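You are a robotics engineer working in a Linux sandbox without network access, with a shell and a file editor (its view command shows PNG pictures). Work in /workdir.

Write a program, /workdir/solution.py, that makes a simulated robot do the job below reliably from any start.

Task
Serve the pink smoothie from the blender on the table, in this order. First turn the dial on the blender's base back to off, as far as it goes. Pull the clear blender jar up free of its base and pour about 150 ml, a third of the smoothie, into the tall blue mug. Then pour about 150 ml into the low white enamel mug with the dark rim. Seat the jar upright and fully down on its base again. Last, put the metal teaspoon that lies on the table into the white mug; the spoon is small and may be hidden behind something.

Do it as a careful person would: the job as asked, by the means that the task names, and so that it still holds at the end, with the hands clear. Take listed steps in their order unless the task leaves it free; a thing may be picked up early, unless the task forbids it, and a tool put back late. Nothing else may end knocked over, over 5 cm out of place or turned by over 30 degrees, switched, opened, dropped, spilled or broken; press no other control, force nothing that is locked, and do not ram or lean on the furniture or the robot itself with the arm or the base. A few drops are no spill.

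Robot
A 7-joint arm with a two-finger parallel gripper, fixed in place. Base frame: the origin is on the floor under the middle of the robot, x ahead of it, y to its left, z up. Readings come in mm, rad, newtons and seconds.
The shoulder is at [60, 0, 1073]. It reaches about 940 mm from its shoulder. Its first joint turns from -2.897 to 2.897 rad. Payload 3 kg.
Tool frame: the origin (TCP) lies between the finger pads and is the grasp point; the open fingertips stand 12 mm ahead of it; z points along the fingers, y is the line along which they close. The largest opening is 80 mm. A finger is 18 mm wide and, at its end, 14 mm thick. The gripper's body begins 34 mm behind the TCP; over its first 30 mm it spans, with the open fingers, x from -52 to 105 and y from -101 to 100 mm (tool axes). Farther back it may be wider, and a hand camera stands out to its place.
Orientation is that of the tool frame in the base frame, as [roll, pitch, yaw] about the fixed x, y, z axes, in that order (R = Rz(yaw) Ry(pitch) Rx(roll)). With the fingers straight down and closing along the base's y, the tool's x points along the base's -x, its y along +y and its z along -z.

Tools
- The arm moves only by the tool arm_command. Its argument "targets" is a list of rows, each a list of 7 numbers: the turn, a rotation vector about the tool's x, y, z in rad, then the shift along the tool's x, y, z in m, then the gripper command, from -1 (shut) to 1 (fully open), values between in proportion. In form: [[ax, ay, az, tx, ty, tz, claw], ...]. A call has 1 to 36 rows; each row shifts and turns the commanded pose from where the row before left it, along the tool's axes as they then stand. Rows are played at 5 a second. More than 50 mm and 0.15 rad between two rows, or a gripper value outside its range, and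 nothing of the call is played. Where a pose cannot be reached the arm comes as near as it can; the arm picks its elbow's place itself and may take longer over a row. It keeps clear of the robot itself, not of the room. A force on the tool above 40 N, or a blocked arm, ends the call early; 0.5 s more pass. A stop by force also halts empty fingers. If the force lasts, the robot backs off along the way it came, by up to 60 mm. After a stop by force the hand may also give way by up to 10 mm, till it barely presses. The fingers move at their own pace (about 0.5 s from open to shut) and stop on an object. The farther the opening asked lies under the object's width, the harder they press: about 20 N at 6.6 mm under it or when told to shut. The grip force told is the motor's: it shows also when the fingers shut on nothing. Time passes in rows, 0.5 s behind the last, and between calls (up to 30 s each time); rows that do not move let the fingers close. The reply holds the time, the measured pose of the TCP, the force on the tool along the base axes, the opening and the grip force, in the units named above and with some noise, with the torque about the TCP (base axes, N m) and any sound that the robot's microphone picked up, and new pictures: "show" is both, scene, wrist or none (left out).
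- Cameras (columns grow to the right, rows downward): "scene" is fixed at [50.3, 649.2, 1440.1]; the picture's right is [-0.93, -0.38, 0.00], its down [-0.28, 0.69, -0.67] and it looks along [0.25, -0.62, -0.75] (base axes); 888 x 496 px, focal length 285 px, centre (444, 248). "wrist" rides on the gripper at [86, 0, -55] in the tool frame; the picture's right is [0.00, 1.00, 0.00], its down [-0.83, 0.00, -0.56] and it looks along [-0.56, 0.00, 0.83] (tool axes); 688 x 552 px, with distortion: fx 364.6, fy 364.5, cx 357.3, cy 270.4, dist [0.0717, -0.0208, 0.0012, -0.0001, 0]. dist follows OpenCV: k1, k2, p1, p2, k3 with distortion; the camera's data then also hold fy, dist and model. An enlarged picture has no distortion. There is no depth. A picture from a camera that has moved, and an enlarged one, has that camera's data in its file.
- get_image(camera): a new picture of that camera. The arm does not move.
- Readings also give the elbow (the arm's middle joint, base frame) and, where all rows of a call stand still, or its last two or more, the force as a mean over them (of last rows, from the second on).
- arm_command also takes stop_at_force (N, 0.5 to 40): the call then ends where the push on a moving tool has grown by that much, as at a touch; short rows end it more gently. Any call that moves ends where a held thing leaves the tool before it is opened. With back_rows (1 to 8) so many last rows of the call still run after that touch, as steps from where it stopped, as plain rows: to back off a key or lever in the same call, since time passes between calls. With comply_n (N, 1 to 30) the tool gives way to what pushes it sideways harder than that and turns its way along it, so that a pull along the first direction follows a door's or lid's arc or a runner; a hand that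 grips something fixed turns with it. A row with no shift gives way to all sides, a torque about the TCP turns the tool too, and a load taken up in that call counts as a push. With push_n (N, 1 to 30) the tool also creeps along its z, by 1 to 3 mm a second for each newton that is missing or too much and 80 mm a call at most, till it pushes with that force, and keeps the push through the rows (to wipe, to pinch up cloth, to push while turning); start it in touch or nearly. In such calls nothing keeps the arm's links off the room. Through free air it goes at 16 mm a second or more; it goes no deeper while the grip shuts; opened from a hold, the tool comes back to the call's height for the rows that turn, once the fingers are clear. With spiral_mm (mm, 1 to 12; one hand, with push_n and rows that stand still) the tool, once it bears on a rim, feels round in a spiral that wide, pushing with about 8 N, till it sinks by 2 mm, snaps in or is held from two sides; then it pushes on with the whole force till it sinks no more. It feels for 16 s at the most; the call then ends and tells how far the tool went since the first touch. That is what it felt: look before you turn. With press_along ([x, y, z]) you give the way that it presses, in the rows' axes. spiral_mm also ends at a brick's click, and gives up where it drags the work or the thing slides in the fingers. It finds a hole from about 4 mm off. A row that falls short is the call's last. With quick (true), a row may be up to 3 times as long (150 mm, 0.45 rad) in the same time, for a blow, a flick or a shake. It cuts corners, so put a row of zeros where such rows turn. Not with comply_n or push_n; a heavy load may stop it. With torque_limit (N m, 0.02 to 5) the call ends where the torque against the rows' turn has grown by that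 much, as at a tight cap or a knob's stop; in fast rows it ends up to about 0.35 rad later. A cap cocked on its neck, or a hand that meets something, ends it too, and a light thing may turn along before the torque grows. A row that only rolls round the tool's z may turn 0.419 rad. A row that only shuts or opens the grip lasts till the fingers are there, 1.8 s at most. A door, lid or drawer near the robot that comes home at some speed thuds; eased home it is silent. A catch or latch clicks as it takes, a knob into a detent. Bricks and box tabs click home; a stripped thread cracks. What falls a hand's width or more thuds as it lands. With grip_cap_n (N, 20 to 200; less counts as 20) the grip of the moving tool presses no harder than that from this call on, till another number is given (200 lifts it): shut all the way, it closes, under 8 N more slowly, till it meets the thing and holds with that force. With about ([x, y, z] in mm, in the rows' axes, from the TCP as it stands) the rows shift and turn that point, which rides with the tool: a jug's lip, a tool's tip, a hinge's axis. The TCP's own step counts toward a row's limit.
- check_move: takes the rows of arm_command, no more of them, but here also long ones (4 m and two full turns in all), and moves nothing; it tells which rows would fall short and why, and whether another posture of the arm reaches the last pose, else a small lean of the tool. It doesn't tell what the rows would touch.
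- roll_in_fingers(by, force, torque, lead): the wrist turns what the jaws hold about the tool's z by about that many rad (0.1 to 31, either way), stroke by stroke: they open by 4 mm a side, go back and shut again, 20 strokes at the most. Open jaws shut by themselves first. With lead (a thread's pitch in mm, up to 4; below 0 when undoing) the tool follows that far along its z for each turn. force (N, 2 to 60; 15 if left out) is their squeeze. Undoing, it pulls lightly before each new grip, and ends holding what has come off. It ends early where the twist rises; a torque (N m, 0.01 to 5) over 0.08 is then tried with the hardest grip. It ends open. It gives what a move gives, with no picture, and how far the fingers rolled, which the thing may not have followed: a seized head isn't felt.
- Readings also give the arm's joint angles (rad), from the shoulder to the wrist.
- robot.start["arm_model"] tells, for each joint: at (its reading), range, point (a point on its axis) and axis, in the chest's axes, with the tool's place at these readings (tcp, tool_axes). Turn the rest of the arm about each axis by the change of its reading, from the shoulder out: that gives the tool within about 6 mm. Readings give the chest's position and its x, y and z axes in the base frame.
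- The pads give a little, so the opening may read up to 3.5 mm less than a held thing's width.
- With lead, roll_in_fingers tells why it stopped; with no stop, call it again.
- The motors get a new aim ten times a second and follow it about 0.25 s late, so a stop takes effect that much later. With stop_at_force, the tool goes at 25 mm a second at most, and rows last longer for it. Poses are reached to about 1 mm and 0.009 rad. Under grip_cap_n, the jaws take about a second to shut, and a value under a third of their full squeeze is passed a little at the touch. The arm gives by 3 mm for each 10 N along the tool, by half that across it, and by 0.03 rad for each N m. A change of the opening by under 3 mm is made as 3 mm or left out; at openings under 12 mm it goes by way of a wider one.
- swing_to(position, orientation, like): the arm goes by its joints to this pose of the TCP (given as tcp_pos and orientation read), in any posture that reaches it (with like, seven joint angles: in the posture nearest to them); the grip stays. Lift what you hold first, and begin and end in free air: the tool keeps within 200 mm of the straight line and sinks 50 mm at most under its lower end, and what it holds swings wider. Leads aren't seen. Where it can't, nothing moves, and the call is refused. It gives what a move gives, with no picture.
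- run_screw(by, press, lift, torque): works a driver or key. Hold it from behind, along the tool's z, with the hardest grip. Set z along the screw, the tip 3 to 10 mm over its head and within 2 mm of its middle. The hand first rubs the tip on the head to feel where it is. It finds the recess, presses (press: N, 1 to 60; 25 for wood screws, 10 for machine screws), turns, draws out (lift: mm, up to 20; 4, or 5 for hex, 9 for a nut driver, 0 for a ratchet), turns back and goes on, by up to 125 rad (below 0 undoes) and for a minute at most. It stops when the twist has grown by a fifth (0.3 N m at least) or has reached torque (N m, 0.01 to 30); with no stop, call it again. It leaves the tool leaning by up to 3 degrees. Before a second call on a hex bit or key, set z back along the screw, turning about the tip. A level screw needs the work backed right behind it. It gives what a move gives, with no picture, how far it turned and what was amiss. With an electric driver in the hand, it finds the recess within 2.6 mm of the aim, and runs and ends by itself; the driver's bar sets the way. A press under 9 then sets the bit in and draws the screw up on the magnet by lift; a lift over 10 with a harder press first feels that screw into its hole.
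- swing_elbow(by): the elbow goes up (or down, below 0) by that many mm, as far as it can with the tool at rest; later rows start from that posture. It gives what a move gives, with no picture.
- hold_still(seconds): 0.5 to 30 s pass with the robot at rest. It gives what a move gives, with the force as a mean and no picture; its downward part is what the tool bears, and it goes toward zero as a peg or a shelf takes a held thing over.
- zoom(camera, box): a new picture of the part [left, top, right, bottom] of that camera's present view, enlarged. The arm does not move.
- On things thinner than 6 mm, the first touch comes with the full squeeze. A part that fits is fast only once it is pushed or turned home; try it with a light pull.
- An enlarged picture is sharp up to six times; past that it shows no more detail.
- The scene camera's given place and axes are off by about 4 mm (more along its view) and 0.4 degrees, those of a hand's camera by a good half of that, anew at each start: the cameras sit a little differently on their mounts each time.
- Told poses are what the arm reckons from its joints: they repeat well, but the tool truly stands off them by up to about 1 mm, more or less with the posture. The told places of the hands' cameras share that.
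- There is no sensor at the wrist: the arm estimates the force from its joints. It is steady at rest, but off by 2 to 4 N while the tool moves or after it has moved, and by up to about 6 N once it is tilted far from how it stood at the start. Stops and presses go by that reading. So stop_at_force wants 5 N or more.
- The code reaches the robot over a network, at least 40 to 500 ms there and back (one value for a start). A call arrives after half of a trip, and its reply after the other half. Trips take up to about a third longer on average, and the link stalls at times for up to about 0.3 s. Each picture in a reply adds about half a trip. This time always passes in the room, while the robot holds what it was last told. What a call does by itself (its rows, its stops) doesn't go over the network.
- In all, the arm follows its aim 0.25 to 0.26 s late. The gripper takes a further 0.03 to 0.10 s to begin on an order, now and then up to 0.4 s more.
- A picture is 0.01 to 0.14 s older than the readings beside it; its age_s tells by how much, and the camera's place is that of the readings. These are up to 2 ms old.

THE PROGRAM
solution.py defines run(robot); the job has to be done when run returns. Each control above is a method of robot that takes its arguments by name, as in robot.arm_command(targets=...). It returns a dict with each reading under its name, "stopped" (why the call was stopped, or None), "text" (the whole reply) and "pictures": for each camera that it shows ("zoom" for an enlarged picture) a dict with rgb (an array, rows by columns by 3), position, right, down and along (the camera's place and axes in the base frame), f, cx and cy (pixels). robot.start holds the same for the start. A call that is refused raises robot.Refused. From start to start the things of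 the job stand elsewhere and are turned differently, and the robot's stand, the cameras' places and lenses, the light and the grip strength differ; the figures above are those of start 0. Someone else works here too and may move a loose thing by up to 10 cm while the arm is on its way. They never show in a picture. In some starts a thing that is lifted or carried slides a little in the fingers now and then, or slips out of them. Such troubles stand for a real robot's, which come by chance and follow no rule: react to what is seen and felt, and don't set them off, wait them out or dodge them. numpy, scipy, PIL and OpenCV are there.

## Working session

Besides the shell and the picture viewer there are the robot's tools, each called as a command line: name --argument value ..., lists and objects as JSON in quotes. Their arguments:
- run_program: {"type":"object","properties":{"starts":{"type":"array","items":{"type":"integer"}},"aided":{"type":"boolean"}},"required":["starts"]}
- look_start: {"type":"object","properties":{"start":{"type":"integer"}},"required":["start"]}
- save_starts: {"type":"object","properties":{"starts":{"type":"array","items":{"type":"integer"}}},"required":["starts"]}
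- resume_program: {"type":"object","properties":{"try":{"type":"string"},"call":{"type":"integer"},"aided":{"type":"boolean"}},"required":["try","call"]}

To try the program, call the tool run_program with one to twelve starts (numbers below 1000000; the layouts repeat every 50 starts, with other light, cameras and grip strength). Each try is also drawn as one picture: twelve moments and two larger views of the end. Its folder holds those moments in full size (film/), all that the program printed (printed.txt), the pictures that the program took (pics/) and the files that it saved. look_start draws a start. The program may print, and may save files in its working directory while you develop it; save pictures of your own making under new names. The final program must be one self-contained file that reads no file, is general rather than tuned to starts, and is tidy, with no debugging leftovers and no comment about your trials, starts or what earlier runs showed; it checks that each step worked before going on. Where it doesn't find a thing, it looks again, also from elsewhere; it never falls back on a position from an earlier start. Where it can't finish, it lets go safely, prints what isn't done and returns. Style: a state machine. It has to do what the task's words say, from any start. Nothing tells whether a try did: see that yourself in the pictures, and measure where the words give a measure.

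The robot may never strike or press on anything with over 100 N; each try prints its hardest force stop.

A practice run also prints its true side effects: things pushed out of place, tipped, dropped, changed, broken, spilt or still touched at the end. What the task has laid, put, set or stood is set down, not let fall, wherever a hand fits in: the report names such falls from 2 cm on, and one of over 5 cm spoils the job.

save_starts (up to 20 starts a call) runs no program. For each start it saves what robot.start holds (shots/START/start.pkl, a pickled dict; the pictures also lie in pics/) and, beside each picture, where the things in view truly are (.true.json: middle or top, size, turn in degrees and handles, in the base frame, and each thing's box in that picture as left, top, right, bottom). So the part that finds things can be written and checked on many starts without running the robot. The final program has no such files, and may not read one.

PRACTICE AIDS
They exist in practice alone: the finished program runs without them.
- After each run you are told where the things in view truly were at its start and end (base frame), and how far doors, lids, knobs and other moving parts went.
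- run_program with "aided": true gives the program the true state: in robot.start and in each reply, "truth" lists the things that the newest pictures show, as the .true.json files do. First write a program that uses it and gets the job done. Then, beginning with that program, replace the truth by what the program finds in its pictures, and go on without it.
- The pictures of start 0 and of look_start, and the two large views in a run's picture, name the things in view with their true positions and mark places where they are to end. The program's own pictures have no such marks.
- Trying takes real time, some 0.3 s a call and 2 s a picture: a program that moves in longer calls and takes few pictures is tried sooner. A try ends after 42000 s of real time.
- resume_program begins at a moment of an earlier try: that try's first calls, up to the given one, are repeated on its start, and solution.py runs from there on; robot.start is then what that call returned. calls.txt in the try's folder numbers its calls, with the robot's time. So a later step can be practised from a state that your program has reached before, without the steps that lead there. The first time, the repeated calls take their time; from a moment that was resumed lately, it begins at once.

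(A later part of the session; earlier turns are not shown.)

```bash
cd /workdir; cat src/p40_find.py src/p35_jar.py
```

```text
# ---------------------------------------------------------------- finding things

@dataclass(eq=False)
class Mug:
    name: str
    height: float
    radius: float
    bore: float
    floor: float
    handle_width: float
    at: np.ndarray = None
    handle: float = None
    home: np.ndarray = None  # where it belongs, while it is set aside
    lift: float = 0.0  # how high it is carried there
    served: float = 0.0  # ml
    stained: bool = False

    @property
    def top(self):
        return self.at + UP * self.height


def peaks(places, scores, least, spacing=50, count=3):
    """The best places that lie apart from each other, with their scores."""
    found, scores = [], scores.copy()
    while len(found) < count and len(scores) and scores.max() > least:
        k = scores.argmax()
        found.append((places[k], scores[k]))
        scores[apart(places, places[k]) < spacing] = -np.inf
    return found


def tint(rgb):
    return (rgb[..., 0] - rgb[..., 1]) / (rgb[..., 0] + 10)


def pinkness(rgb):
    red, green, blue = np.moveaxis(rgb, -1, 0)
    depth, hue = tint(rgb), (blue - green) / np.maximum(red - green, 5)
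    return ramp(depth, 0.06, 0.22) * ramp(depth, 0.65, 0.55) * ramp(hue, -0.3, -0.1) * ramp(red, 40, 70)


def spot_smoothie(picture):
    """Rough places of the blender, by the pink in its jar."""
    places = grid(UP * (TABLE + 185), 1000, 6)
    pink = picture.sample(places, pinkness(picture.blurred(1))) * picture.shows(places, past_fingers=False)
    score = 1.4 * cv2.blur(pink, (13, 13)) - 1.4 * cv2.blur(pink, (45, 45))
    score[apart(places, UP) < 250] = 0
    return [(at - UP * 185, s) for at, s in peaks(places.reshape(-1, 3), score.ravel(), 0.4, 120)]


def fit_smoothie(pictures, near, reach=30):
    """The axis of the upright jar and the level in it, from the smoothie's outline; also the fit's quality."""
    maps = [pinkness(p.blurred(0.7 * p.scale(near + UP * 190))) for p in pictures]

    def score(guess, gap=0.8):
        level = guess[..., 2:]
        axis = guess * [1, 1, 0] + UP * (TABLE + SEAT)
        total = 0
        for picture, pink in zip(pictures, maps):
            away = bearing(near - picture.eye)
            ways = heading(away + np.r_[np.linspace(-75, 75, 15), [-100, 100] * 3])
            height = np.concatenate([level.repeat(15, -1), level * np.repeat([0.9, 0.8, 0.7], 2)], -1)[..., None]
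            inner, outer = (picture.sample(axis[..., None, :] + UP * height + ways * (bore(height) + s), pink)
                            for s in (-gap, gap))
            total = total + np.sqrt(np.maximum(inner - outer, 0)).mean(-1)
        return total / len(pictures)

    guesses = np.array([grid(near * [1, 1, 0] + UP * level, reach, 2.5) for level in np.arange(20, 100, 2.5)])
    guesses = guesses.reshape(-1, 3)
    best, quality = refine(score, guesses[score(guesses, 2.5).argmax()], [1.5] * 3)
    return np.r_[best[:2], TABLE], best[2], quality


def rim_score(picture, mug, near, gap, by_colour):
    """A function that tells how much places look like the middle of this mug's rim."""
    colour = np.log(picture.blurred(0.4 * gap * picture.scale(near)) + 12)
    light, blue = colour.mean(-1), colour[..., 2] - colour[..., 0]
    layers = np.dstack([light, blue - np.median(blue[light > np.percentile(light, 60)])])
    ways = circle(40)

    def step(contrast):
        return np.maximum(contrast, 0) / (np.abs(contrast) + 0.08)

    def score(centres):
        def ring(radius):
            return np.moveaxis(picture.sample(centres[..., None, :] + ways * radius, layers), -1, 0)

        if mug.name == 'white':
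            inner, rim, outer = ring(41.2 - gap), ring(42.5), ring(43.8 + gap)
            votes = step(inner[0] - rim[0]) * (0.6 + 0.4 * step(outer[0] - rim[0]))
            return (votes * (0.5 + 0.5 * ramp(rim[1] - inner[1], 0, 0.08))).mean(-1)
        wall, inner, rim, outer = ring(30), ring(35.6 - gap), ring(35.6 + gap), ring(39 + gap)
        votes = 0.7 * step(rim[0] - inner[0]) + 0.3 * step(np.abs(rim - outer).sum(0))
        blue_enough = ramp(np.median(wall[1], -1), 0.02, 0.12) * ramp(rim[1].mean(-1), -0.02, 0.04)
        return votes.mean(-1) * (0.6 + 0.4 * blue_enough if by_colour else 1)

    return score


def spot_mug(picture, mug, near, reach, least=0.3, tinted=False):
    """Places where the mug may stand, the likeliest first, with the quality of each."""
    near = near + UP * mug.height
    gap = max(0.8, 1.2 / picture.scale(near))
    places = grid(near, reach, 2.5).reshape(-1, 3)
    places = places[picture.shows(places, past_fingers=False)]
    rough, fine = (rim_score(picture, mug, near, g, not (tinted or mug.stained)) for g in (gap + 1, gap))
    scores = np.concatenate([rough(part) for part in np.array_split(places, len(places) // 8000 + 1)])
    found = [refine(lambda xy: fine(np.r_[xy, near[2]]), at[:2], [1, 1]) for at, _ in peaks(places, scores, 0.15)]
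    return sorted([(np.r_[xy, TABLE], s) for xy, s in found if s > least], key=lambda f: -f[1])


def find_handle(picture, mug):
    """The way that a mug's handle points, from a view from above; None if that is unclear."""
    ways = np.arange(0, 360, 1.0)
    colour = picture.blurred(0.5 * picture.scale(mug.top))
    colour = colour / np.percentile(colour, 70, axis=(0, 1))

    def bar(radii):
        spokes, across = mug.top - UP * 15 + heading(ways)[:, None] * radii[:, None], heading(ways + 90)[:, None]
        light, score = ramp(picture.sample(spokes, colour).mean(-1), 0.3, 0.45), 1
        for side in (1, -1):
            inner, outer, farther = (picture.sample(spokes + across * side * (mug.handle_width / 2 + s), colour)
                                     for s in (-1.2, 1.2, 3.6))
            edge = np.abs(inner - outer).sum(-1) - 2 * np.abs(outer - farther).sum(-1)
            score = score * (np.sqrt(ramp(edge, 0.02, 0.5)) * light).mean(1)
        return score

    score = np.maximum(bar(np.linspace(49, 65, 9)) - bar(np.linspace(78, 90, 7)), 0)
    best = bearing((heading(ways) * (score[:, None] >= 0.8 * score.max())).sum(0))
    return best if score.max() > 0.05 + 1.5 * score[np.abs(wrap(ways - best)) > 20].max() else None


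def fit_serving(picture, mug):
    """The ml in a mug, by the far edge of the smoothie in a slanted view; None if no such edge shows."""
    colour = picture.blurred(0.3 * picture.scale(mug.top))
    ways = heading(bearing(mug.at - picture.eye) + np.linspace(-50, 50, 25))
    levels = np.arange(mug.floor + 4, mug.height - 8, 0.25)
    within, inner, outer = (picture.sample(mug.at + UP * levels[:, None, None] + ways * (mug.bore + s), colour)
                            for s in (-3, -0.5, 0.5))
    score = np.median(np.log((inner[..., 0] + 12) / (outer[..., 0] + 12)) + 2 * np.abs(tint(inner) - tint(outer)), 1)
    score *= np.median(tint(within), 1) > 0.15
    return np.pi * mug.bore ** 2 * (levels[score.argmax()] - mug.floor) / 1000 if score.max() > 0.08 else None


def table_behind(pictures, room, places, near, covered=()):
    """How the table looks behind a grid of places in each picture, next to the bare table round another place.

    Gives its light, its edges, its colour, and where it is in sight and not covered by some cylinders.
    """
    layers = [np.multiply.outer((1, 0, 0, 0), np.ones(places.shape[:-1]))]
    for picture in pictures:
        around = near + circle(48) * np.array([70, 100, 130])[:, None, None]
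        around = around[picture.shows(around)]
        if len(around) > 40:
            light = picture.blurred(1.2).mean(-1) + 12
            light /= np.percentile(picture.sample(around, light), 65)
            edges = cv2.dilate(np.hypot(*np.gradient(light)).astype(np.float32), None)
            colour = np.log(picture.blurred(2) + 12) @ np.float32([1, -2, 1])
            colour -= np.median(picture.sample(around, colour))
            eye = picture.eye
            feet = eye + (places - eye) * (eye[2] - TABLE) / (eye[2] - places[..., 2:])
            seen = picture.shows(feet) & room.in_sight(eye, feet, margin=5)
            if covered:
                seen &= to_cylinders(feet + UP, covered) > 6
            layers.append([*(picture.sample(feet, layer) for layer in (light, edges, colour)), seen])
    return np.array(layers, np.float32).swapaxes(0, 1)


def spot_litter(light, edges, colour, seen):
    """How little places on the table look bare: 0 if bare, 1 if not or unseen, and a little for a faint film."""
    odd = np.maximum(ramp(np.abs(np.log(light)), 0.45, 0.8), ramp(edges / light, 0.025, 0.06))
    views = seen.sum(0) + 0.01
    film = ramp(cv2.blur((colour * seen).sum(0) / views, (5, 5)), 0.006, 0.014)
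    return np.maximum(((odd * seen).sum(0) + 0.01) / views, 0.075 * film)


def spot_clutter(light, edges, _, seen):
    """Which places over the table lie in an unknown thing, even a clear one: wide patches of edges from every side."""
    busy = ramp(edges, 0.018, 0.04) * (light > 0.45) * seen
    busy = np.array([cv2.morphologyEx(layer, cv2.MORPH_CLOSE, disc(5)) for layer in busy])
    patches = cv2.morphologyEx(np.uint8((busy * seen).sum(0) > 0.45 * seen.sum(0)), cv2.MORPH_OPEN, disc(4))
    _, labels, sizes, _ = cv2.connectedComponentsWithStats(patches)
    return patches * (sizes[labels, cv2.CC_STAT_AREA] > 300)


def dial_pose(blender, way, out=0.0):
    """The middle of the ridge on the dial; x is to the right as seen from the front, and z out of its face."""
    axes = turn(UP, way) @ frame(turn(Y, -5.2) @ X, Y)
    return blender + heading(way) * (102 + np.asarray(out)[..., None]) + UP * 62.1, axes


def redness(rgb):
    red, green, blue = np.moveaxis(rgb, -1, 0)
    return ramp((red - np.maximum(green, blue)) / (red + 40), 0.05, 0.45).astype(np.float32)


def spot_knob(pictures, blender):
    """Ways that the dial may face, the likeliest first: it is dark from every side and has a red mark in front."""
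    ways = np.arange(0, 360, 2.0)
    at, axes = dial_pose(blender, ways)
    knob = np.vstack([circle(12) * radius - UP * 13 for radius in (5, 13)])
    face = np.vstack([circle(36) * radius for radius in (8, 11, 14)])
    knob, face = (at[:, None] + points @ axes.transpose(0, 2, 1) for points in (knob, face))
    dark, views, red = np.zeros(len(ways)), np.full(len(ways), 0.5), np.zeros(len(ways))
    for picture in pictures:
        colour = picture.blurred(0.4 * picture.scale(blender))
        askew = np.where(picture.shows(at), np.abs(wrap(ways - bearing(picture.eye - blender))), 180)
        darkness = ramp(picture.sample(knob, colour).mean(-1), 90, 50).mean(1)
        dark, views = dark + darkness * (askew < 105), views + (askew < 105)
        red = np.maximum(red, picture.sample(face, redness(colour)).max(1) * (askew < 75))
    return [bearing(way) for way, _ in peaks(heading(ways), dark / views * (0.5 + red), 0.15, 0.4)]


def fit_dial(picture, blender, way):
    """The way that the dial faces, how far it stands out, its turn from off, and the quality of this fit."""
    red = redness(picture.blurred(0.4 * picture.scale(dial_pose(blender, way)[0])))
    stroke = np.linspace(Y * 6, Y * 16, 6)
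    around = np.vstack([stroke + X * 2.5, stroke - X * 2.5, [Y * 3, Y * 19] * 3])

    def score(guess):
        at, axes = dial_pose(blender, guess[..., 0], guess[..., 1])
        axes = np.swapaxes(axes @ turn(UP, -guess[..., 2]), -1, -2)
        on, off = (picture.sample(at[..., None, :] + points @ axes, red).mean(-1) for points in (stroke, around))
        return on - off - 0.001 * guess[..., 1] ** 2

    guesses = np.array(list(product(way + np.arange(-24, 24, 0.5), range(-4, 5, 2), range(-10, 91, 5))))
    best, quality = refine(score, guesses[score(guesses).argmax()], [0.4, 1, 3])
    return *best, quality


def spot_jar_handle(pictures, blender):
    """The way that the standing jar faces, which is away from its handle."""
    ways, feet = np.arange(0, 360, 1.5), grid(blender + UP * SEAT, 6, 2).reshape(-1, 3)
    poses = np.repeat(feet, len(ways), 0), turn(UP, np.tile(ways, len(feet)))
    scores = [JarSight(picture, blender + UP * 280).agreement(*poses, 1.0) for picture in pictures]
    return ways[np.reshape(scores, (len(pictures), len(feet), -1)).max(1).sum(0).argmax()]


SPOON_BOWL = 46.5  # from the spoon's middle to that of its bowl


def spoon_outline(grow=0.0):
    """Points round the spoon's handle and round its bowl; x runs from the middle toward the bowl."""
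    x = np.linspace(-65, 18, 12)
    side = np.column_stack([x, np.interp(x, (-65, -45, 18), (4.5, 4.3, 2.0)) + grow, 0 * x])
    handle = np.vstack([side, side * [1, -1, 1], [(-69.5 - grow, 0, 0)] * 2])
    return handle, X * SPOON_BOWL + heading(np.linspace(-150, 150, 21)) * [23 + grow, 14.3 + grow, 0]


def spot_spoon(picture, near, reach, least=0.2):
    """Places where the spoon may lie, each with the way its bowl points and a quality."""
    places = grid(near + UP * 8, reach, 1.5)
    view = picture.sample(places, picture.blurred(0.5 * picture.scale(near)))
    table = cv2.medianBlur(view.astype(np.uint8), 35).astype(np.float32)
    odd = np.log(view + 12) - np.log(table + 12)
    odd = ramp(np.abs(odd).max(-1) + 1.5 * np.abs(odd[..., 0] - odd[..., 2]), 0.08, 0.3).astype(np.float32)
    odd = np.where(picture.shows(places) & (table.mean(-1) > 60), odd, np.float32(0.5))

    def share(points, way):
        kernel = np.zeros((113, 113), np.float32)
        column, row = np.round((points @ turn(UP, way).T)[:, :2] / 1.5).astype(int).T + 56
        np.add.at(kernel, (row, column), 1 / len(points))
        return cv2.filter2D(odd, -1, kernel, borderType=cv2.BORDER_REPLICATE)

    ways = np.arange(0, 360, 4.0)
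    (handle, bowl), (by_handle, by_bowl) = spoon_outline(-2), spoon_outline(7)
    bowl = np.vstack([bowl, spoon_outline(-7)[1]])
    scores = np.array([np.maximum(share(handle, w) - share(by_handle, w), 0)
                       * np.maximum(share(bowl, w) - share(by_bowl, w), 0) for w in ways]) ** 0.5
    guesses = np.dstack([places[..., :2], ways[scores.argmax(0)]]).reshape(-1, 3)
    return [(np.r_[g[:2], TABLE], g[2], s) for g, s in peaks(guesses, scores.max(0).ravel(), least, 70)]


def fit_spoon(picture, at, way):
    """The spoon's place and way, by its outline in a close view; also the fit's quality."""
    colour = np.log(picture.blurred(0.4 * picture.scale(at)) + 12)
    rings = [np.vstack(spoon_outline(grow)) + UP * (TABLE + 8) for grow in (-1.0, 1.0, 3.0)]

    def score(guess):
        middle, axes = (guess * [1, 1, 0])[..., None, :], turn(UP, -guess[..., 2])
        inner, outer, farther = (picture.sample(middle + ring @ axes, colour) for ring in rings)
        return ramp(np.abs(inner - outer).max(-1) - np.abs(outer - farther).max(-1), -0.1, 0.25).mean(-1)

    shifts = np.array(list(product(np.arange(-16, 17, 2), np.arange(-7, 7.1), [0]))) @ turn(UP, -way)
    guesses = np.vstack([shifts + [*at[:2], way + spin] for spin in np.arange(-7, 7.1)])
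    best, quality = refine(score, guesses[score(guesses).argmax()], [0.7] * 3)
    return np.r_[best[:2], TABLE], best[2], quality


def glimpse_mug(picture, mug):
    """The share of the white mug's dark blue rim, or of the smoothie in it, that shows where it should."""
    colour = picture.blurred(1)
    red, _, blue = picture.sample(mug.top - UP * 2 + circle(60) * (mug.radius - 1), colour).T
    surface = picture.sample(mug.at + UP * 36 + circle(20) * np.array([12, 22, 32])[:, None, None], colour)
    return max((blue > 1.3 * red + 6).mean(), (tint(surface) > 0.2).mean())


def metal_in_smoothie(picture, mug):
    """The mm² of the smoothie's surface in a mug that a thin, pale thing covers."""
    places = grid(mug.at + UP * 40, 45, 1)
    pink = tint(picture.sample(places, picture.blurred(1))).astype(np.float32)
    around = cv2.morphologyEx(pink, cv2.MORPH_CLOSE, disc(7))
    return ((around > 0.2) & (pink < 0.55 * around) & (apart(places, mug.at) < 28)).sum()
# ---------------------------------------------------------------- the jar
# Its frame: the origin under the middle of its foot, z up along its axis, x away from its handle.

SEAT = 135.0  # of the jar's foot over the table
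JAR_HEIGHT = 223.0
BAR, BAR_RADIUS = -103.7, 7.5  # the handle's upright bar
LIP = np.array([73.0, 0.0, JAR_HEIGHT])


def wall(height):
    return np.interp(height, (0, 55, 105, 165, 195, 223), (49.5, 60, 63, 66, 67, 74))


def bore(height):
    return wall(height) - 3


def jar_axes(way, tilt):
    return turn(UP, way) @ turn(Y, tilt)


def jar_marks():
    """Points on the strokes of the jar's scale."""
    strokes = [((-72, z), (-63, z)) for z in (68, 105.5, 143, 180.5)]
    strokes += [((-52.3, 174.5), (-52.3, 186.5)), ((-53.3, 186), (-58.3, 178)), ((-58, 177.5), (-50, 177.5))]
    way, z = np.vstack([np.linspace(a, b, 6) for a, b in strokes]).T
    return heading(way) * (wall(z)[:, None] + 0.6) + UP * z[:, None]


def jar_outline(eye):
    """Points on the jar's outline as seen from places in its frame, and the outline's direction at each."""
    count = len(eye)
    ring = circle(48)
    rim = np.broadcast_to([ring * 72.7 + UP * JAR_HEIGHT, np.cross(UP, ring)], (count, 2, 48, 3))
    parts = [(rim[:, 0], rim[:, 1])]
    z = np.linspace(70, 195, 14)
    slope = (wall(z + 8) - wall(z - 8)) / 16
    graze = np.degrees(np.arccos(np.clip((wall(z) + slope * (eye[:, 2:] - z)) / apart(eye, UP)[:, None], -1, 1)))
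    across = unit(np.cross(UP, eye - X * BAR))[:, None]
    for side in (1, -1):
        out = heading(bearing(eye)[:, None] + side * graze)
        parts.append((out * wall(z)[:, None] + UP * z[:, None], out * slope[:, None] + UP))
        bar = X * BAR + UP * np.linspace(90, 178, 12)[:, None] + across * side * BAR_RADIUS
        parts.append((bar, np.broadcast_to(UP, bar.shape)))
    bend = np.array([-96.3, 0, 191.9])
    above = unit(np.cross(eye - bend, across[:, 0]))[:, None]
    cos, sin, _ = heading(np.linspace(25, 155, 10)).T[..., None]
    parts.append((bend + (across * cos + above * sin) * BAR_RADIUS, above * cos - across * sin))
    return (np.concatenate(part, 1) for part in zip(*parts))


class JarSight:
    """Tells how well poses of the clear jar agree with the edges and dark strokes in a picture."""

    def __init__(self, picture, near):
        self.picture = picture
        self.grain = grain = max(0.7, 0.35 * picture.scale(near))
        colour = np.log(picture.blurred(grain) + 25)
        dx, dy = (cv2.Sobel(colour, -1, *order) * grain / 8 for order in ((1, 0), (0, 1)))
        xx, yy, xy = (cv2.GaussianBlur(m.sum(-1), (0, 0), grain) for m in (dx * dx, dy * dy, dx * dy))
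        norm = (xx + yy + cv2.GaussianBlur(xx + yy, (0, 0), 3 * grain)) / 2 + 1e-4
        light = colour.mean(-1)
        dark = ramp(cv2.morphologyEx(light, cv2.MORPH_BLACKHAT, disc(4 * grain)), 0.03, 0.3)
        self.field = np.dstack([(yy - xx) / norm, -2 * xy / norm, dark - cv2.blur(dark, (25, 25))]).astype(np.float32)

    def agreement(self, feet, axes, blur):
        picture = self.picture
        field = cv2.GaussianBlur(self.field, (0, 0), blur * self.grain) if blur else self.field
        points, along = (p @ axes.transpose(0, 2, 1) for p in
                         jar_outline(np.einsum('ni,nij->nj', picture.eye - feet, axes)))
        points, marks = feet[:, None] + points, feet[:, None] + jar_marks() @ axes.transpose(0, 2, 1)
        pixels = picture.pixels(points)
        dx, dy = np.moveaxis(unit(picture.pixels(points + along) - pixels + 1e-9), -1, 0)
        values = read(field, pixels)
        edges = (values[..., 0] * (dx * dx - dy * dy) + values[..., 1] * 2 * dx * dy) * picture.shows(points)
        strokes = picture.sample(marks, field)[..., 2] * picture.shows(marks)
        return (edges.sum(1) + 1.5 * strokes.sum(1)) / 100


def fit_jar(sights, poses_of, guess, spread, rng):
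    """The values near a guess whose pose agrees best with the sights, and how well it does."""
    def rate(values, blur=0):
        poses = poses_of(values)
        agreement = np.mean([sight.agreement(*poses, blur) for sight in sights], 0)
        return agreement - 0.004 * (((values - guess) / spread) ** 2).sum(1)

    guess, spread = np.array(guess, float), np.array(spread, float)
    values = guess + rng.normal(size=(4000, len(guess))) * spread * rng.uniform(0.1, 1.3, (4000, 1))
    for blur, scatter in ((4, 0.2), (2.5, 0.12), (1.5, 0.07), (0, 0.03), (0, 0.01)):
        best = values[np.argsort(-rate(values, blur))[:40]]
        mixes = best[rng.integers(40, size=(3, 800))]
        values = np.vstack([best, mixes[0] + 0.3 * (mixes[1] - mixes[2]) * (rng.random((800, 1)) < 0.6)
                            + rng.normal(size=mixes[0].shape) * spread * scatter])
    scores = rate(values)
    return values[scores.argmax()], scores.max()


def propped_lean(height, depth):
    """The lean at which the handle's lower corner rests on the hand's body, for a pinch at this height and depth."""
    return 53.5 - 1.25 * (height - 125.3) + 0.011 * (height - 125.3) ** 2 + 0.85 * (depth + 0.7)


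def jar_in_hand(values):
    """The jar's poses in the tool's frame.

    The values: the pinch's height on the jar, the bar's way out of the pads' middle, the tool's lean past the propped
    one, the jar's twist about the bar, its pry between the pads and its shift across them.
    """
    height, depth, lean, twist, pry, shift = np.moveaxis(np.asarray(values, float), -1, 0)
    lean = lean + propped_lean(height, depth)
    bar_axes = turn(UP, pry) @ turn(Y, -lean) @ frame(X, UP)
    axes = bar_axes @ turn(UP, twist)
    pinch = UP * 3 + bar_axes[..., 0] * depth[..., None] + Y * shift[..., None]
    return pinch - axes[..., 0] * BAR - axes[..., 2] * height[..., None], axes


def rocked(seat, way, tilt):
    """The jar's pose when it is tipped forward on the edge of its foot, which keeps inside the collar."""
    axes = jar_axes(way, tilt)
    inward = np.maximum(0.25 * tilt, 25 * np.tan(np.radians(tilt + 11)) - 8.5)
    return seat + heading(way) * (48 - np.asarray(inward)[..., None]) - axes[..., 0] * 48, axes


def jar_on_base(seat, values):
    """The jar's poses on the base, for its way, its tilt forward and sideways, and its foot's shift in x and y."""
    way, tilt, sideways, x, y = np.moveaxis(np.asarray(values, float), -1, 0)
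    axes = jar_axes(way, tilt) @ turn(X, sideways)
    return seat + np.stack([x, y, wall(0) * np.hypot(axes[..., 2, 0], axes[..., 2, 1])], -1), axes


def sight_on_base(pictures, seat, guess, spread, rng):
    def poses(values):  # the last value lets the jar seem too high or too low, as the camera may sit askew
        return jar_on_base(seat + UP * values[:, -1:], values[:, :-1])

    sights = [JarSight(picture, seat + UP * 140) for picture in pictures]
    values, quality = fit_jar(sights, poses, (*guess, -0.6), (*spread, 1.0), rng)
    return values[:-1], quality


def sight_in_hand(picture, guess, spread, rng):
    at, facing = picture.tool

    def poses(values):
        feet, axes = jar_in_hand(values)
        return at + feet @ facing.T, facing @ axes

    return fit_jar([JarSight(picture, at + facing @ [80, 0, 100])], poses, guess, spread, rng)
```

```bash
cd /workdir; cat src/p30_arm.py src/p50_paths.py
```

```text
class Room:
    """What the arm keeps clear of: known things as upright cylinders, unknown ones as a bank round the job."""

    MAST = np.array([(-165, 165, 45, 0, 1500), (-125, 157, 85, 1480, 1650), (60, 0, 85, 0, 1120)], float)
    WAYS = circle(48)[:, :2]

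    def __init__(self):
        self.things = {}
        self.ground = {'robot': (0, 0, 330)}
        self.clutter = None  # a function that tells how deep places lie in unknown things that were seen

    def put(self, name, *cylinders):
        """Each cylinder is (place, radius, height over the table of its foot, and of its top)."""
        self.things[name] = [(*at[:2], radius, TABLE + foot, TABLE + top) for at, radius, foot, top in cylinders]

    def clear_ground(self, name, at, radius):
        self.ground[name] = (*at[:2], radius)

    @contextmanager
    def without(self, name):
        parts = self.things.pop(name, [])
        try:
            yield
        finally:
            self.things[name] = parts

    def beyond(self, points):
        """How far places lie outside the ground that the things of the job and the robot span."""
        discs = np.array(list(self.ground.values()), float)
        edge = (discs[:, :2] @ self.WAYS.T + discs[:, 2:]).max(0)
        return (points[..., :2] @ self.WAYS.T - edge).max(-1)

    def to_things(self, points, ignore=()):
        cylinders = [c for name, parts in self.things.items() if name not in ignore for c in parts]
        gaps = to_cylinders(points, cylinders) if cylinders else np.full(points.shape[:-1], np.inf)
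        return np.minimum(gaps, to_bank(points, self.clutter(points))) if self.clutter else gaps

    def gaps(self, points, ignore=()):
        height = points[..., 2] - TABLE
        bank = np.maximum(to_bank(points, self.beyond(points)), height - (300 if self.things else 365))
        flat = 0 if 'flat things' in ignore else 28
        return np.minimum(np.minimum(height - flat, bank), self.to_things(points, ignore))

    def in_sight(self, eye, targets, ignore=(), margin=0):
        return np.all([self.to_things(targets + share * (eye - targets), ignore) > margin
                       for share in np.linspace(0.01, 0.8, 30)], 0)


def to_bank(points, depth):
    """The distance to things of unknown height, for places that lie so far past their edge."""
    return np.maximum(-depth, (points[..., 2] - TABLE - 110 - depth) / 1.4)


def to_cylinders(points, cylinders):
    cylinders = np.asarray(cylinders)
    side = apart(points[..., None, :], cylinders) - cylinders[:, 2]
    over = np.maximum(points[..., None, 2] - cylinders[:, 4], cylinders[:, 3] - points[..., None, 2])
    return (np.hypot(np.maximum(side, 0), np.maximum(over, 0)) + np.minimum(np.maximum(side, over), 0)).min(-1)


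NO_LOAD = np.zeros((0, 4))
FELL_SHORT = 'the arm fell short'


class Arm:
    """Moves, grips and looks."""

    def __init__(self, robot, room):
        self.robot, self.room = robot, room
        self.state = robot.start
        self.kin = Kinematics(robot.start)
        self.rng = np.random.default_rng(1)
        self.opening = float(np.clip(self.width, 0, 80))
        self.first_view = Picture(robot.start['pictures']['wrist'])
        self.mount_errors = [mount_error(self.first_view, self.width)]
        self.load = NO_LOAD  # spheres round what the hand holds, in the tool's frame

    @property
    def pose(self):
        return np.array(self.state['tcp_pos'], float), Rot.from_euler('xyz', self.state['orientation']).as_matrix()

    @property
    def joints(self):
        return np.array(self.state['joint angles'], float)

    @property
    def width(self):
        return self.state['grip_width']

    def call(self, tool, **arguments):
        reply = getattr(self.robot, tool)(**arguments)
        if 'tcp_pos' in reply:
            self.state = reply
        return reply

    def play(self, rows, **options):
        """Plays rows of (turn, shift in mm); tells why they were stopped, if they were."""
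        rows = [[*map(float, spin), *map(float, shift / 1000), self.opening / 40 - 1] for spin, shift in rows]
        return self.call('arm_command', targets=rows, **options)['stopped']

    def follow(self, poses, speed=150.0, spin=35.0, rest=0, **options):
        """Takes the tool through poses at no more than speed (mm/s) and spin (degrees/s); tells what stopped it."""
        steps = [self.pose]
        for goal in poses:
            steps += between(steps[-1], goal, speed / 5, spin / 5)
        steps += steps[-1:] * rest
        for first in range(0, len(steps) - 1, 36):
            leg = steps[first:first + 37]
            stopped = self.play([offset(a, b) for a, b in zip(leg, leg[1:])], **options)
            if stopped:
                return stopped
            if (np.linalg.norm(offset(self.pose, leg[-1]), axis=1) > (0.12, 15)).any():
                return FELL_SHORT
        return None

    def move(self, poses, **options):
        """Follows poses that should be free."""
        stopped = self.follow(poses, **options)
        if stopped:
            raise Trouble(stopped)

    def touch(self, pose, force=7):
        """Creeps to a pose, or till the tool meets something; tells how far short of it the tool stays."""
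        self.follow([pose], speed=8, stop_at_force=force)
        return np.linalg.norm(self.pose[0] - pose[0])

    @contextmanager
    def way_back(self, *poses):
        """Backs out through these poses if there is trouble."""
        try:
            yield
        except Trouble:
            self.follow(poses, speed=60, spin=20)
            raise

    def grip(self, opening, rows=2, **options):
        self.opening = float(opening)
        self.play([np.zeros((2, 3))] * rows, **options)
        return self.width

    @contextmanager
    def loaded(self, load):
        """Plans as if the hand held another load."""
        real, self.load = self.load, load
        try:
            yield
        finally:
            self.load = real

    def clearance(self, postures, ignore=()):
        """The least gap between the arm and the room; only the hand and its load may come near what is ignored."""
        balls, radii, hand = self.kin.spheres(postures), self.kin.radii, self.kin.hand
        at, facing = self.kin.tool_pose(postures)
        load = at[:, None] + self.load[:, :3] @ facing.transpose(0, 2, 1)
        return np.hstack([self.room.gaps(balls[:, ~hand]) - radii[~hand],
                          self.room.gaps(balls[:, hand], ignore) - radii[hand],
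                          self.room.gaps(load, (*ignore, 'flat things')) - self.load[:, 3],
                          to_cylinders(balls[:, 6:], Room.MAST) - radii[6:] - 10,
                          to_cylinders(balls[:, :6], Room.MAST[:2]) - radii[:6] - 10]).min(1)

    def rehearse(self, postures, paths, which, ignore=()):
        """Follows paths in thought, one from each posture; tells the room left on each, and its postures."""
        at, facing = (np.array([[pose[part] for pose in path] for path in paths])[which] for part in (0, 1))
        margin, postures, traces = np.full(len(which), np.inf), postures.copy(), []
        for last, step in zip([0, *range(at.shape[1])], range(at.shape[1])):
            shift = at[:, step] - at[:, last]
            spin = Rot.from_matrix(facing[:, step] @ facing[:, last].swapaxes(1, 2)).as_rotvec()
            count = int(np.linalg.norm(shift, axis=1).max() / 45) + 1
            for share in np.arange(1, count + 1) / count:
                live = np.flatnonzero(margin > -20)
                if len(live):
                    goal = at[live, last] + shift[live] * share, Rot.from_rotvec(spin[live] * share).as_matrix()
                    postures[live], reached = self.kin.solve(postures[live], goal[0], goal[1] @ facing[live, last], 10)
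                    room = np.minimum(self.clearance(postures[live], ignore), self.kin.slack(postures[live]) * 130)
                    margin[live] = np.minimum(margin[live], np.where(reached, room, -100))
            traces.append(postures.copy())
        return margin, np.stack(traces, 1)

    def options(self, paths, ignore=(), tries=8):
        """Ways to follow some paths: the number of the path, the room left on it and the postures along it."""
        which = np.repeat(np.arange(len(paths)), tries)
        seeds = self.kin.seeds(len(which), self.rng)
        seeds[::tries] = self.joints
        first, _ = self.kin.solve(seeds, *(np.array([path[0][part] for path in paths])[which] for part in (0, 1)))
        return which, *self.rehearse(first, paths, which, ignore)

    def way_is_free(self, a, b, need):
        line = np.linspace(a, b, int(np.abs(a - b).max() / 0.05) + 2)
        return self.clearance(line).min() >= need and self.kin.tool_pose(line)[1][:, 2, 2].max() < 0.45

    def ways(self, goal):
        """Free ways through the joints' space to a posture, the shorter ones first."""
        here = self.joints
        need = min(35, self.clearance(np.array([here, goal])).min() - 3)
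        if self.way_is_free(here, goal, need):
            yield [goal]
        scatter = self.rng.normal(size=(600, 7)) * np.linspace(0.1, 1.0, 600)[:, None]
        vias = np.clip((here + goal) / 2 + scatter, self.kin.low + 0.2, self.kin.high - 0.2)
        for via in vias[(self.clearance(vias) > 50) & (self.kin.slack(vias) > 0.1)][:120]:
            if self.way_is_free(here, via, need) and self.way_is_free(via, goal, need):
                yield [via, goal]

    def swing(self, posture):
        at, facing = self.kin.tool_pose(posture[None])
        with warnings.catch_warnings():
            warnings.simplefilter('ignore')
            angles = Rot.from_matrix(facing[0]).as_euler('xyz')
        try:
            reply = self.call('swing_to', position=at[0].tolist(), orientation=angles.tolist(), like=posture.tolist())
        except self.robot.Refused:
            return False
        if reply['stopped']:
            raise Trouble(reply['stopped'])
        return True

    def cut(self, a, b, longest):
        """Postures that lead from a to b in swings so short and straight that the robot takes no other way."""
        at = self.kin.tool_pose(np.linspace(a, b, 9))[0]
        bulge = np.linalg.norm(at - np.linspace(at[0], at[-1], 9), axis=1).max()
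        if np.abs(a - b).max() < longest and bulge < 90 and at[:, 2].min() > at[[0, -1], 2].min() - 25:
            return [b]
        return self.cut(a, (a + b) / 2, longest) + self.cut((a + b) / 2, b, longest)

    def travel(self, goal):
        """Goes to a posture by the joints; tells whether there was a way."""
        for attempt in range(4):
            way = next(self.ways(goal), None)
            if way is None:
                return False
            stops = [stop for a, b in zip([self.joints] + way, way) for stop in self.cut(a, b, 1.5 / (attempt + 1))]
            if all(self.swing(stop) for stop in stops):
                return True
        return False

    def take(self, which, margin, traces, costs=0.0, need=8):
        """Goes to the start of the handiest of some options, and tells its path's number; None if none has room."""
        cost = costs + 0.7 * np.linalg.norm(traces[:, 0] - self.joints, axis=1) + 60 / np.clip(margin, 1, 60)
        for k in [k for k in np.argsort(cost) if margin[k] > need][:6]:
            if self.travel(traces[k, 0]):
                return which[k]
        return None

    def go_to_start(self, paths, costs=0.0, ignore=(), need=8, tries=8):
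        """Goes to the first pose of the handiest of some paths, and tells its number; None if none has room."""
        if not paths:
            return None
        which, margin, traces = self.options(paths, ignore, tries)
        return self.take(which, margin, traces, np.broadcast_to(costs, len(paths))[which], need)

    def aim(self, target, eyes, costs=0.0):
        """Points the hand camera at a target from one of some places; tells whether it could."""
        rolls = circle(8)
        paths = []
        for eye, top in product(eyes, rolls):
            facing = frame(target - eye, top + UP * 0.01) @ turn(Y, 21)
            paths.append([(eye - facing @ CAMERA_AT, facing)])
        costs = np.repeat(np.broadcast_to(costs, len(eyes)), len(rolls))
        return self.go_to_start(paths, costs, need=25) is not None

    def picture(self, camera='wrist'):
        data = self.call('get_image', camera=camera)['pictures'][camera]
        if camera != 'wrist':
            return Picture(data, on_hand=False)
        if len(self.mount_errors) < 5 and self.width > 75:
            self.mount_errors.append(mount_error(Picture(data), self.width))
        return Picture(data, mount_error=np.median(self.mount_errors, 0))

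    def close_up(self, target, reach):
        """An enlarged picture from the hand of what lies within reach of a target."""
        at, facing = self.pose
        view, target = self.first_view, self.first_view.tool[0] + self.first_view.tool[1] @ ((target - at) @ facing)
        half = np.minimum(max(reach * view.scale(target), 46) * view.size / view.size[1], view.size / 2)
        middle = np.clip(view.pixels(target), half, view.size - half)
        reply = self.call('zoom', camera='wrist', box=[int(v) for v in (*(middle - half), *(middle + half))])
        return Picture(reply['pictures']['zoom'], mount_error=np.median(self.mount_errors, 0))


# ---------------------------------------------------------------- paths for the work

def backed(pose, by):
    """A pose drawn back along the fingers."""
    return pose[0] - pose[1][:, 2] * by, pose[1]


def moved(pose, by):
    return pose[0] + by, pose[1]


def dial_push(dial, angle, slope, gap=0.0):
    """The pose of the shut fingers against the tail of the dial's ridge, when the dial stands at an angle."""
    at, (_, up, out) = dial[0], dial[1].T
    above = turn(out, 22) @ up
    sink = np.radians(slope)
    facing = frame(-out * np.cos(sink) - above * np.sin(sink), out)
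    touch = at - turn(out, -angle) @ up * 12 + turn(out, 90 - angle) @ up * (5 + gap)
    corner = touch + 7 * (above / np.tan(sink) - out)
    return corner - np.cross(above, out) * 14 + facing @ [9, 0, -10], facing


def dial_path(dial, angle, slope):
    """Poses far from the dial, near it, and then along the arc till past its stop."""
    near = dial_push(dial, angle, slope, 8)
    far = moved(near, dial[1][:, 2] * 45 + UP * 110)
    return [far, moved(near, dial[1][:, 2] * 25 + UP * 20), near] + [
        dial_push(dial, a, slope) for a in np.linspace(angle, -12, 5)]


def mug_path(mug, goal, way, side, lift):
    """Poses that pinch a mug's rim on one side, set the mug down at a goal and leave it."""
    pinch = mug.top + heading(way) * (mug.radius - 2) - UP * 5, frame(-UP, heading(way + 90 * side))
    there = moved(pinch, goal - mug.at)
    return [moved(pinch, UP * 70), pinch, moved(pinch, UP * lift),
            moved(there, UP * lift), there, moved(there, UP * 70)]


DEPTH = -3.0  # of the handle's bar out of the pads' middle; so it has further to slide before it is lost
PINCH = np.array([BAR - DEPTH, 0, 125.0])  # where the jar is held, in its frame
LIFT_TILT = 21.5  # tipped this far, the jar props its handle's lower corner on the hand
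CARRY_HEIGHT = 200.0  # of the jar's lowest point over the table
JAR_SKIN = np.vstack([np.c_[circle(8) * 38 + UP * 12, [14] * 8], [(0, 0, 58, 60), (0, 0, 105, 64), (0, 0, 150, 67)],
                      np.c_[circle(10) * 56 + UP * 190, [13] * 10], np.c_[circle(16) * 68 + UP * 217, [7] * 16]])


def pinching(jar, pinch, way, lean):
    """The tool's pose with its pads at a place on the jar, its fingers along a way and raised by a lean."""
    facing = turn(UP, way) @ turn(Y, -lean) @ frame(X, UP)
    return backed((jar[0] + jar[1] @ pinch, facing), 3)


def rocking_path(seat, way, pinch, tilts, leans):
    """The tool's poses while the jar rocks on its seat from one tilt to another and the tool's lean changes too."""
    return [pinching(rocked(seat, way, tilt), pinch, way, lean)
            for tilt, lean in zip(np.linspace(*tilts, 5), np.linspace(*leans, 5))]


def lift_path(seat, way, lean, tilt=0.0):
    """Poses beside the jar, before its handle, on it, while the jar tips, and with the jar lifted."""
    last = max(tilt, LIFT_TILT)
    rocking = rocking_path(seat, way, PINCH, (tilt, last), (lean, propped_lean(PINCH[2], DEPTH) - last))
    back = -heading(way)
    beside = seat + back * 207 + UP * 185, frame(-back, UP)
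    return [beside, moved(rocking[0], back * 45), *rocking, moved(rocking[-1], back * 3 + UP * (CARRY_HEIGHT - SEAT))]


def lip_rise(tilt):
    """The height of the tipped jar's lip over its lowest point."""
    return (turn(Y, tilt) @ (LIP - X * wall(0)))[2]


def carried(stance):
    """The jar's pose for a stance: its lip's x and y, its lowest point's height over the table, its way and tilt."""
    x, y, low, way, tilt = stance
    axes = jar_axes(way, tilt)
    return np.array([x, y, TABLE + low + lip_rise(tilt)]) - axes @ LIP, axes


def stance_of(jar):
    foot, axes = jar
    lip, tilt = foot + axes @ LIP, np.degrees(np.arccos(axes[2, 2]))
    return np.array([*lip[:2], lip[2] - TABLE - lip_rise(tilt), bearing(axes[:, 0]), tilt])


def stances_through(stances, count):
    """So many stances on each leg from one stance to the next; the wrist, far behind the lip, goes straight."""
    def shifted(stance, by):
        return stance + np.r_[heading(stance[3]) * by, 0, 0]

    stances = np.array(stances)
    stances[:, 3] = np.unwrap(stances[:, 3], period=360)
    wrists = [shifted(stance, -400) for stance in stances]
    return [shifted(s, 400) for a, b in zip(wrists, wrists[1:]) for s in np.linspace(a, b, count + 1)[1:]]


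def holding(jar, hold):
    """The tool's pose for a pose of the jar, with the jar held so in the tool's frame."""
    facing = jar[1] @ hold[1].T
    return jar[0] - facing @ hold[0], facing


def squared(hold):
    """The same hold, with the round jar's x across the line of the pinch, so that the pinch stays level."""
    return hold[0], frame(hold[1][:, 2], np.cross(hold[1][:, 2], Y))


def over_mug(mug, way, tilt, onset, short=12.0, aside=0.0):
    """The stance for pouring; before the flow sets in, the jar's foot stays as high as it is then."""
    lip = mug.at - heading(way) * short + heading(way + 90) * aside
    return np.array([*lip[:2], mug.height + 22 - lip_rise(max(tilt, onset)), way, tilt])


def pour_stances(mug, way, onset, last):
    """Stances high over a mug, for a look at it, ready to pour, at the onset of the flow and at its end."""
    look = over_mug(mug, way, onset - 11, onset, 25, 50) + [0, 0, 15, 0, 0]
    return [np.r_[mug.at[:2], CARRY_HEIGHT, way, 50], look,
            *(over_mug(mug, way, tilt, onset) for tilt in (onset - 5, onset, last))]


def smoothie_volume(tilt, level):
    """The ml in the tipped jar under a surface that lies so high over the middle of its foot."""
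    z, x = np.meshgrid(np.arange(18.5, JAR_HEIGHT), np.arange(-74.5, 75))
    depth = level - z * np.cos(np.radians(tilt)) + x * np.sin(np.radians(tilt))
    return (2 * np.sqrt(np.maximum(bore(z) ** 2 - x ** 2, 0)) * ramp(depth, -0.5, 0.5)).sum() / 1000


def kept_at(tilt):
    """The ml that stay in the jar at a tilt; the thick smoothie stands a little over the lip."""
    return smoothie_volume(tilt, (turn(Y, tilt) @ (LIP - X * 3))[2] + np.interp(tilt, (74.5, 79), (3.0, 2.25)))


def tilt_that_keeps(volume):
    return brentq(lambda tilt: kept_at(tilt) - np.clip(volume, 30, 800), 40, 100, xtol=0.01)


def in_tool(skin, hold):
    """Spheres round a thing, in the frame of the tool that holds it so."""
    return np.column_stack([hold[0] + skin[:, :3] @ hold[1].T, skin[:, 3]])


SPOON_SKIN = np.array([(x, 0, 8, r) for x, r in ((-64, 6), (-40, 6), (-15, 6), (10, 6), (35, 14), (56, 14))], float)


def spoon_pinch(place, lean, side):
    """The pose that pinches the spoon's handle, in the frame of the lying spoon.

    The hand leans toward the handle's end; its camera is over the bowl (side 1) or away from it (side -1).
    """
    facing = turn(Y, -lean) @ frame(-UP, X * side)
    return backed((X * place + UP * 9 * np.sin(np.radians(lean)), facing), 12)


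def spoon_pick_path(at, way, grip):
    """Poses down to the handle of the lying spoon."""
    tcp, facing = spoon_pinch(*grip)
    pose = at + turn(UP, way) @ tcp, turn(UP, way) @ facing
    return [moved(pose, UP * 150), moved(pose, UP * 30), pose]


def spoon_drag_path(spot, shift, spin, way, lean, side):
    """Poses that bring the shut fingertips down on a spot of the spoon, shift and spin it, and leave it."""
    tcp, facing = spoon_pinch(9 * np.cos(np.radians(lean)) * np.sign(lean), lean, side)
    press, there = ((at + turn(UP, w) @ tcp + UP * 0.5, turn(UP, w) @ facing)
                    for at, w in ((spot, way), (spot + shift, way + spin)))
    return [moved(press, UP * 110), moved(press, UP * 19), press, there, moved(there, UP * 110)]


def bowed_path(start, end, bow):
    """Poses from one to another on a bow, whose middle lies so far off the straight line."""
    spin, _ = offset(start, end)
    return [(start[0] + (end[0] - start[0]) * s + bow * np.sin(np.pi * s) ** 0.7,
             start[1] @ Rot.from_rotvec(spin * s).as_matrix()) for s in np.linspace(0.1, 1, 10)]


def spoon_load(grip):
    tcp, facing = spoon_pinch(*grip)
    return in_tool(SPOON_SKIN, (-tcp @ facing, facing.T))


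def spoon_drop_path(mug, way, slope, grip):
    """Poses with the spoon's tip high over a mug, near its floor, just over it, and with the hand drawn back."""
    axes = turn(UP, way) @ turn(Y, slope)
    tip = mug.at + heading(way) * 0.62 * (90 - slope) + UP * (mug.floor + 4)
    tcp, facing = spoon_pinch(*grip)
    pose = tip + axes @ (tcp - X * 70), axes @ facing
    return [moved(pose, UP * (mug.height + 30)), moved(pose, UP * 20), pose, moved(backed(pose, 30), UP * 70)]
```

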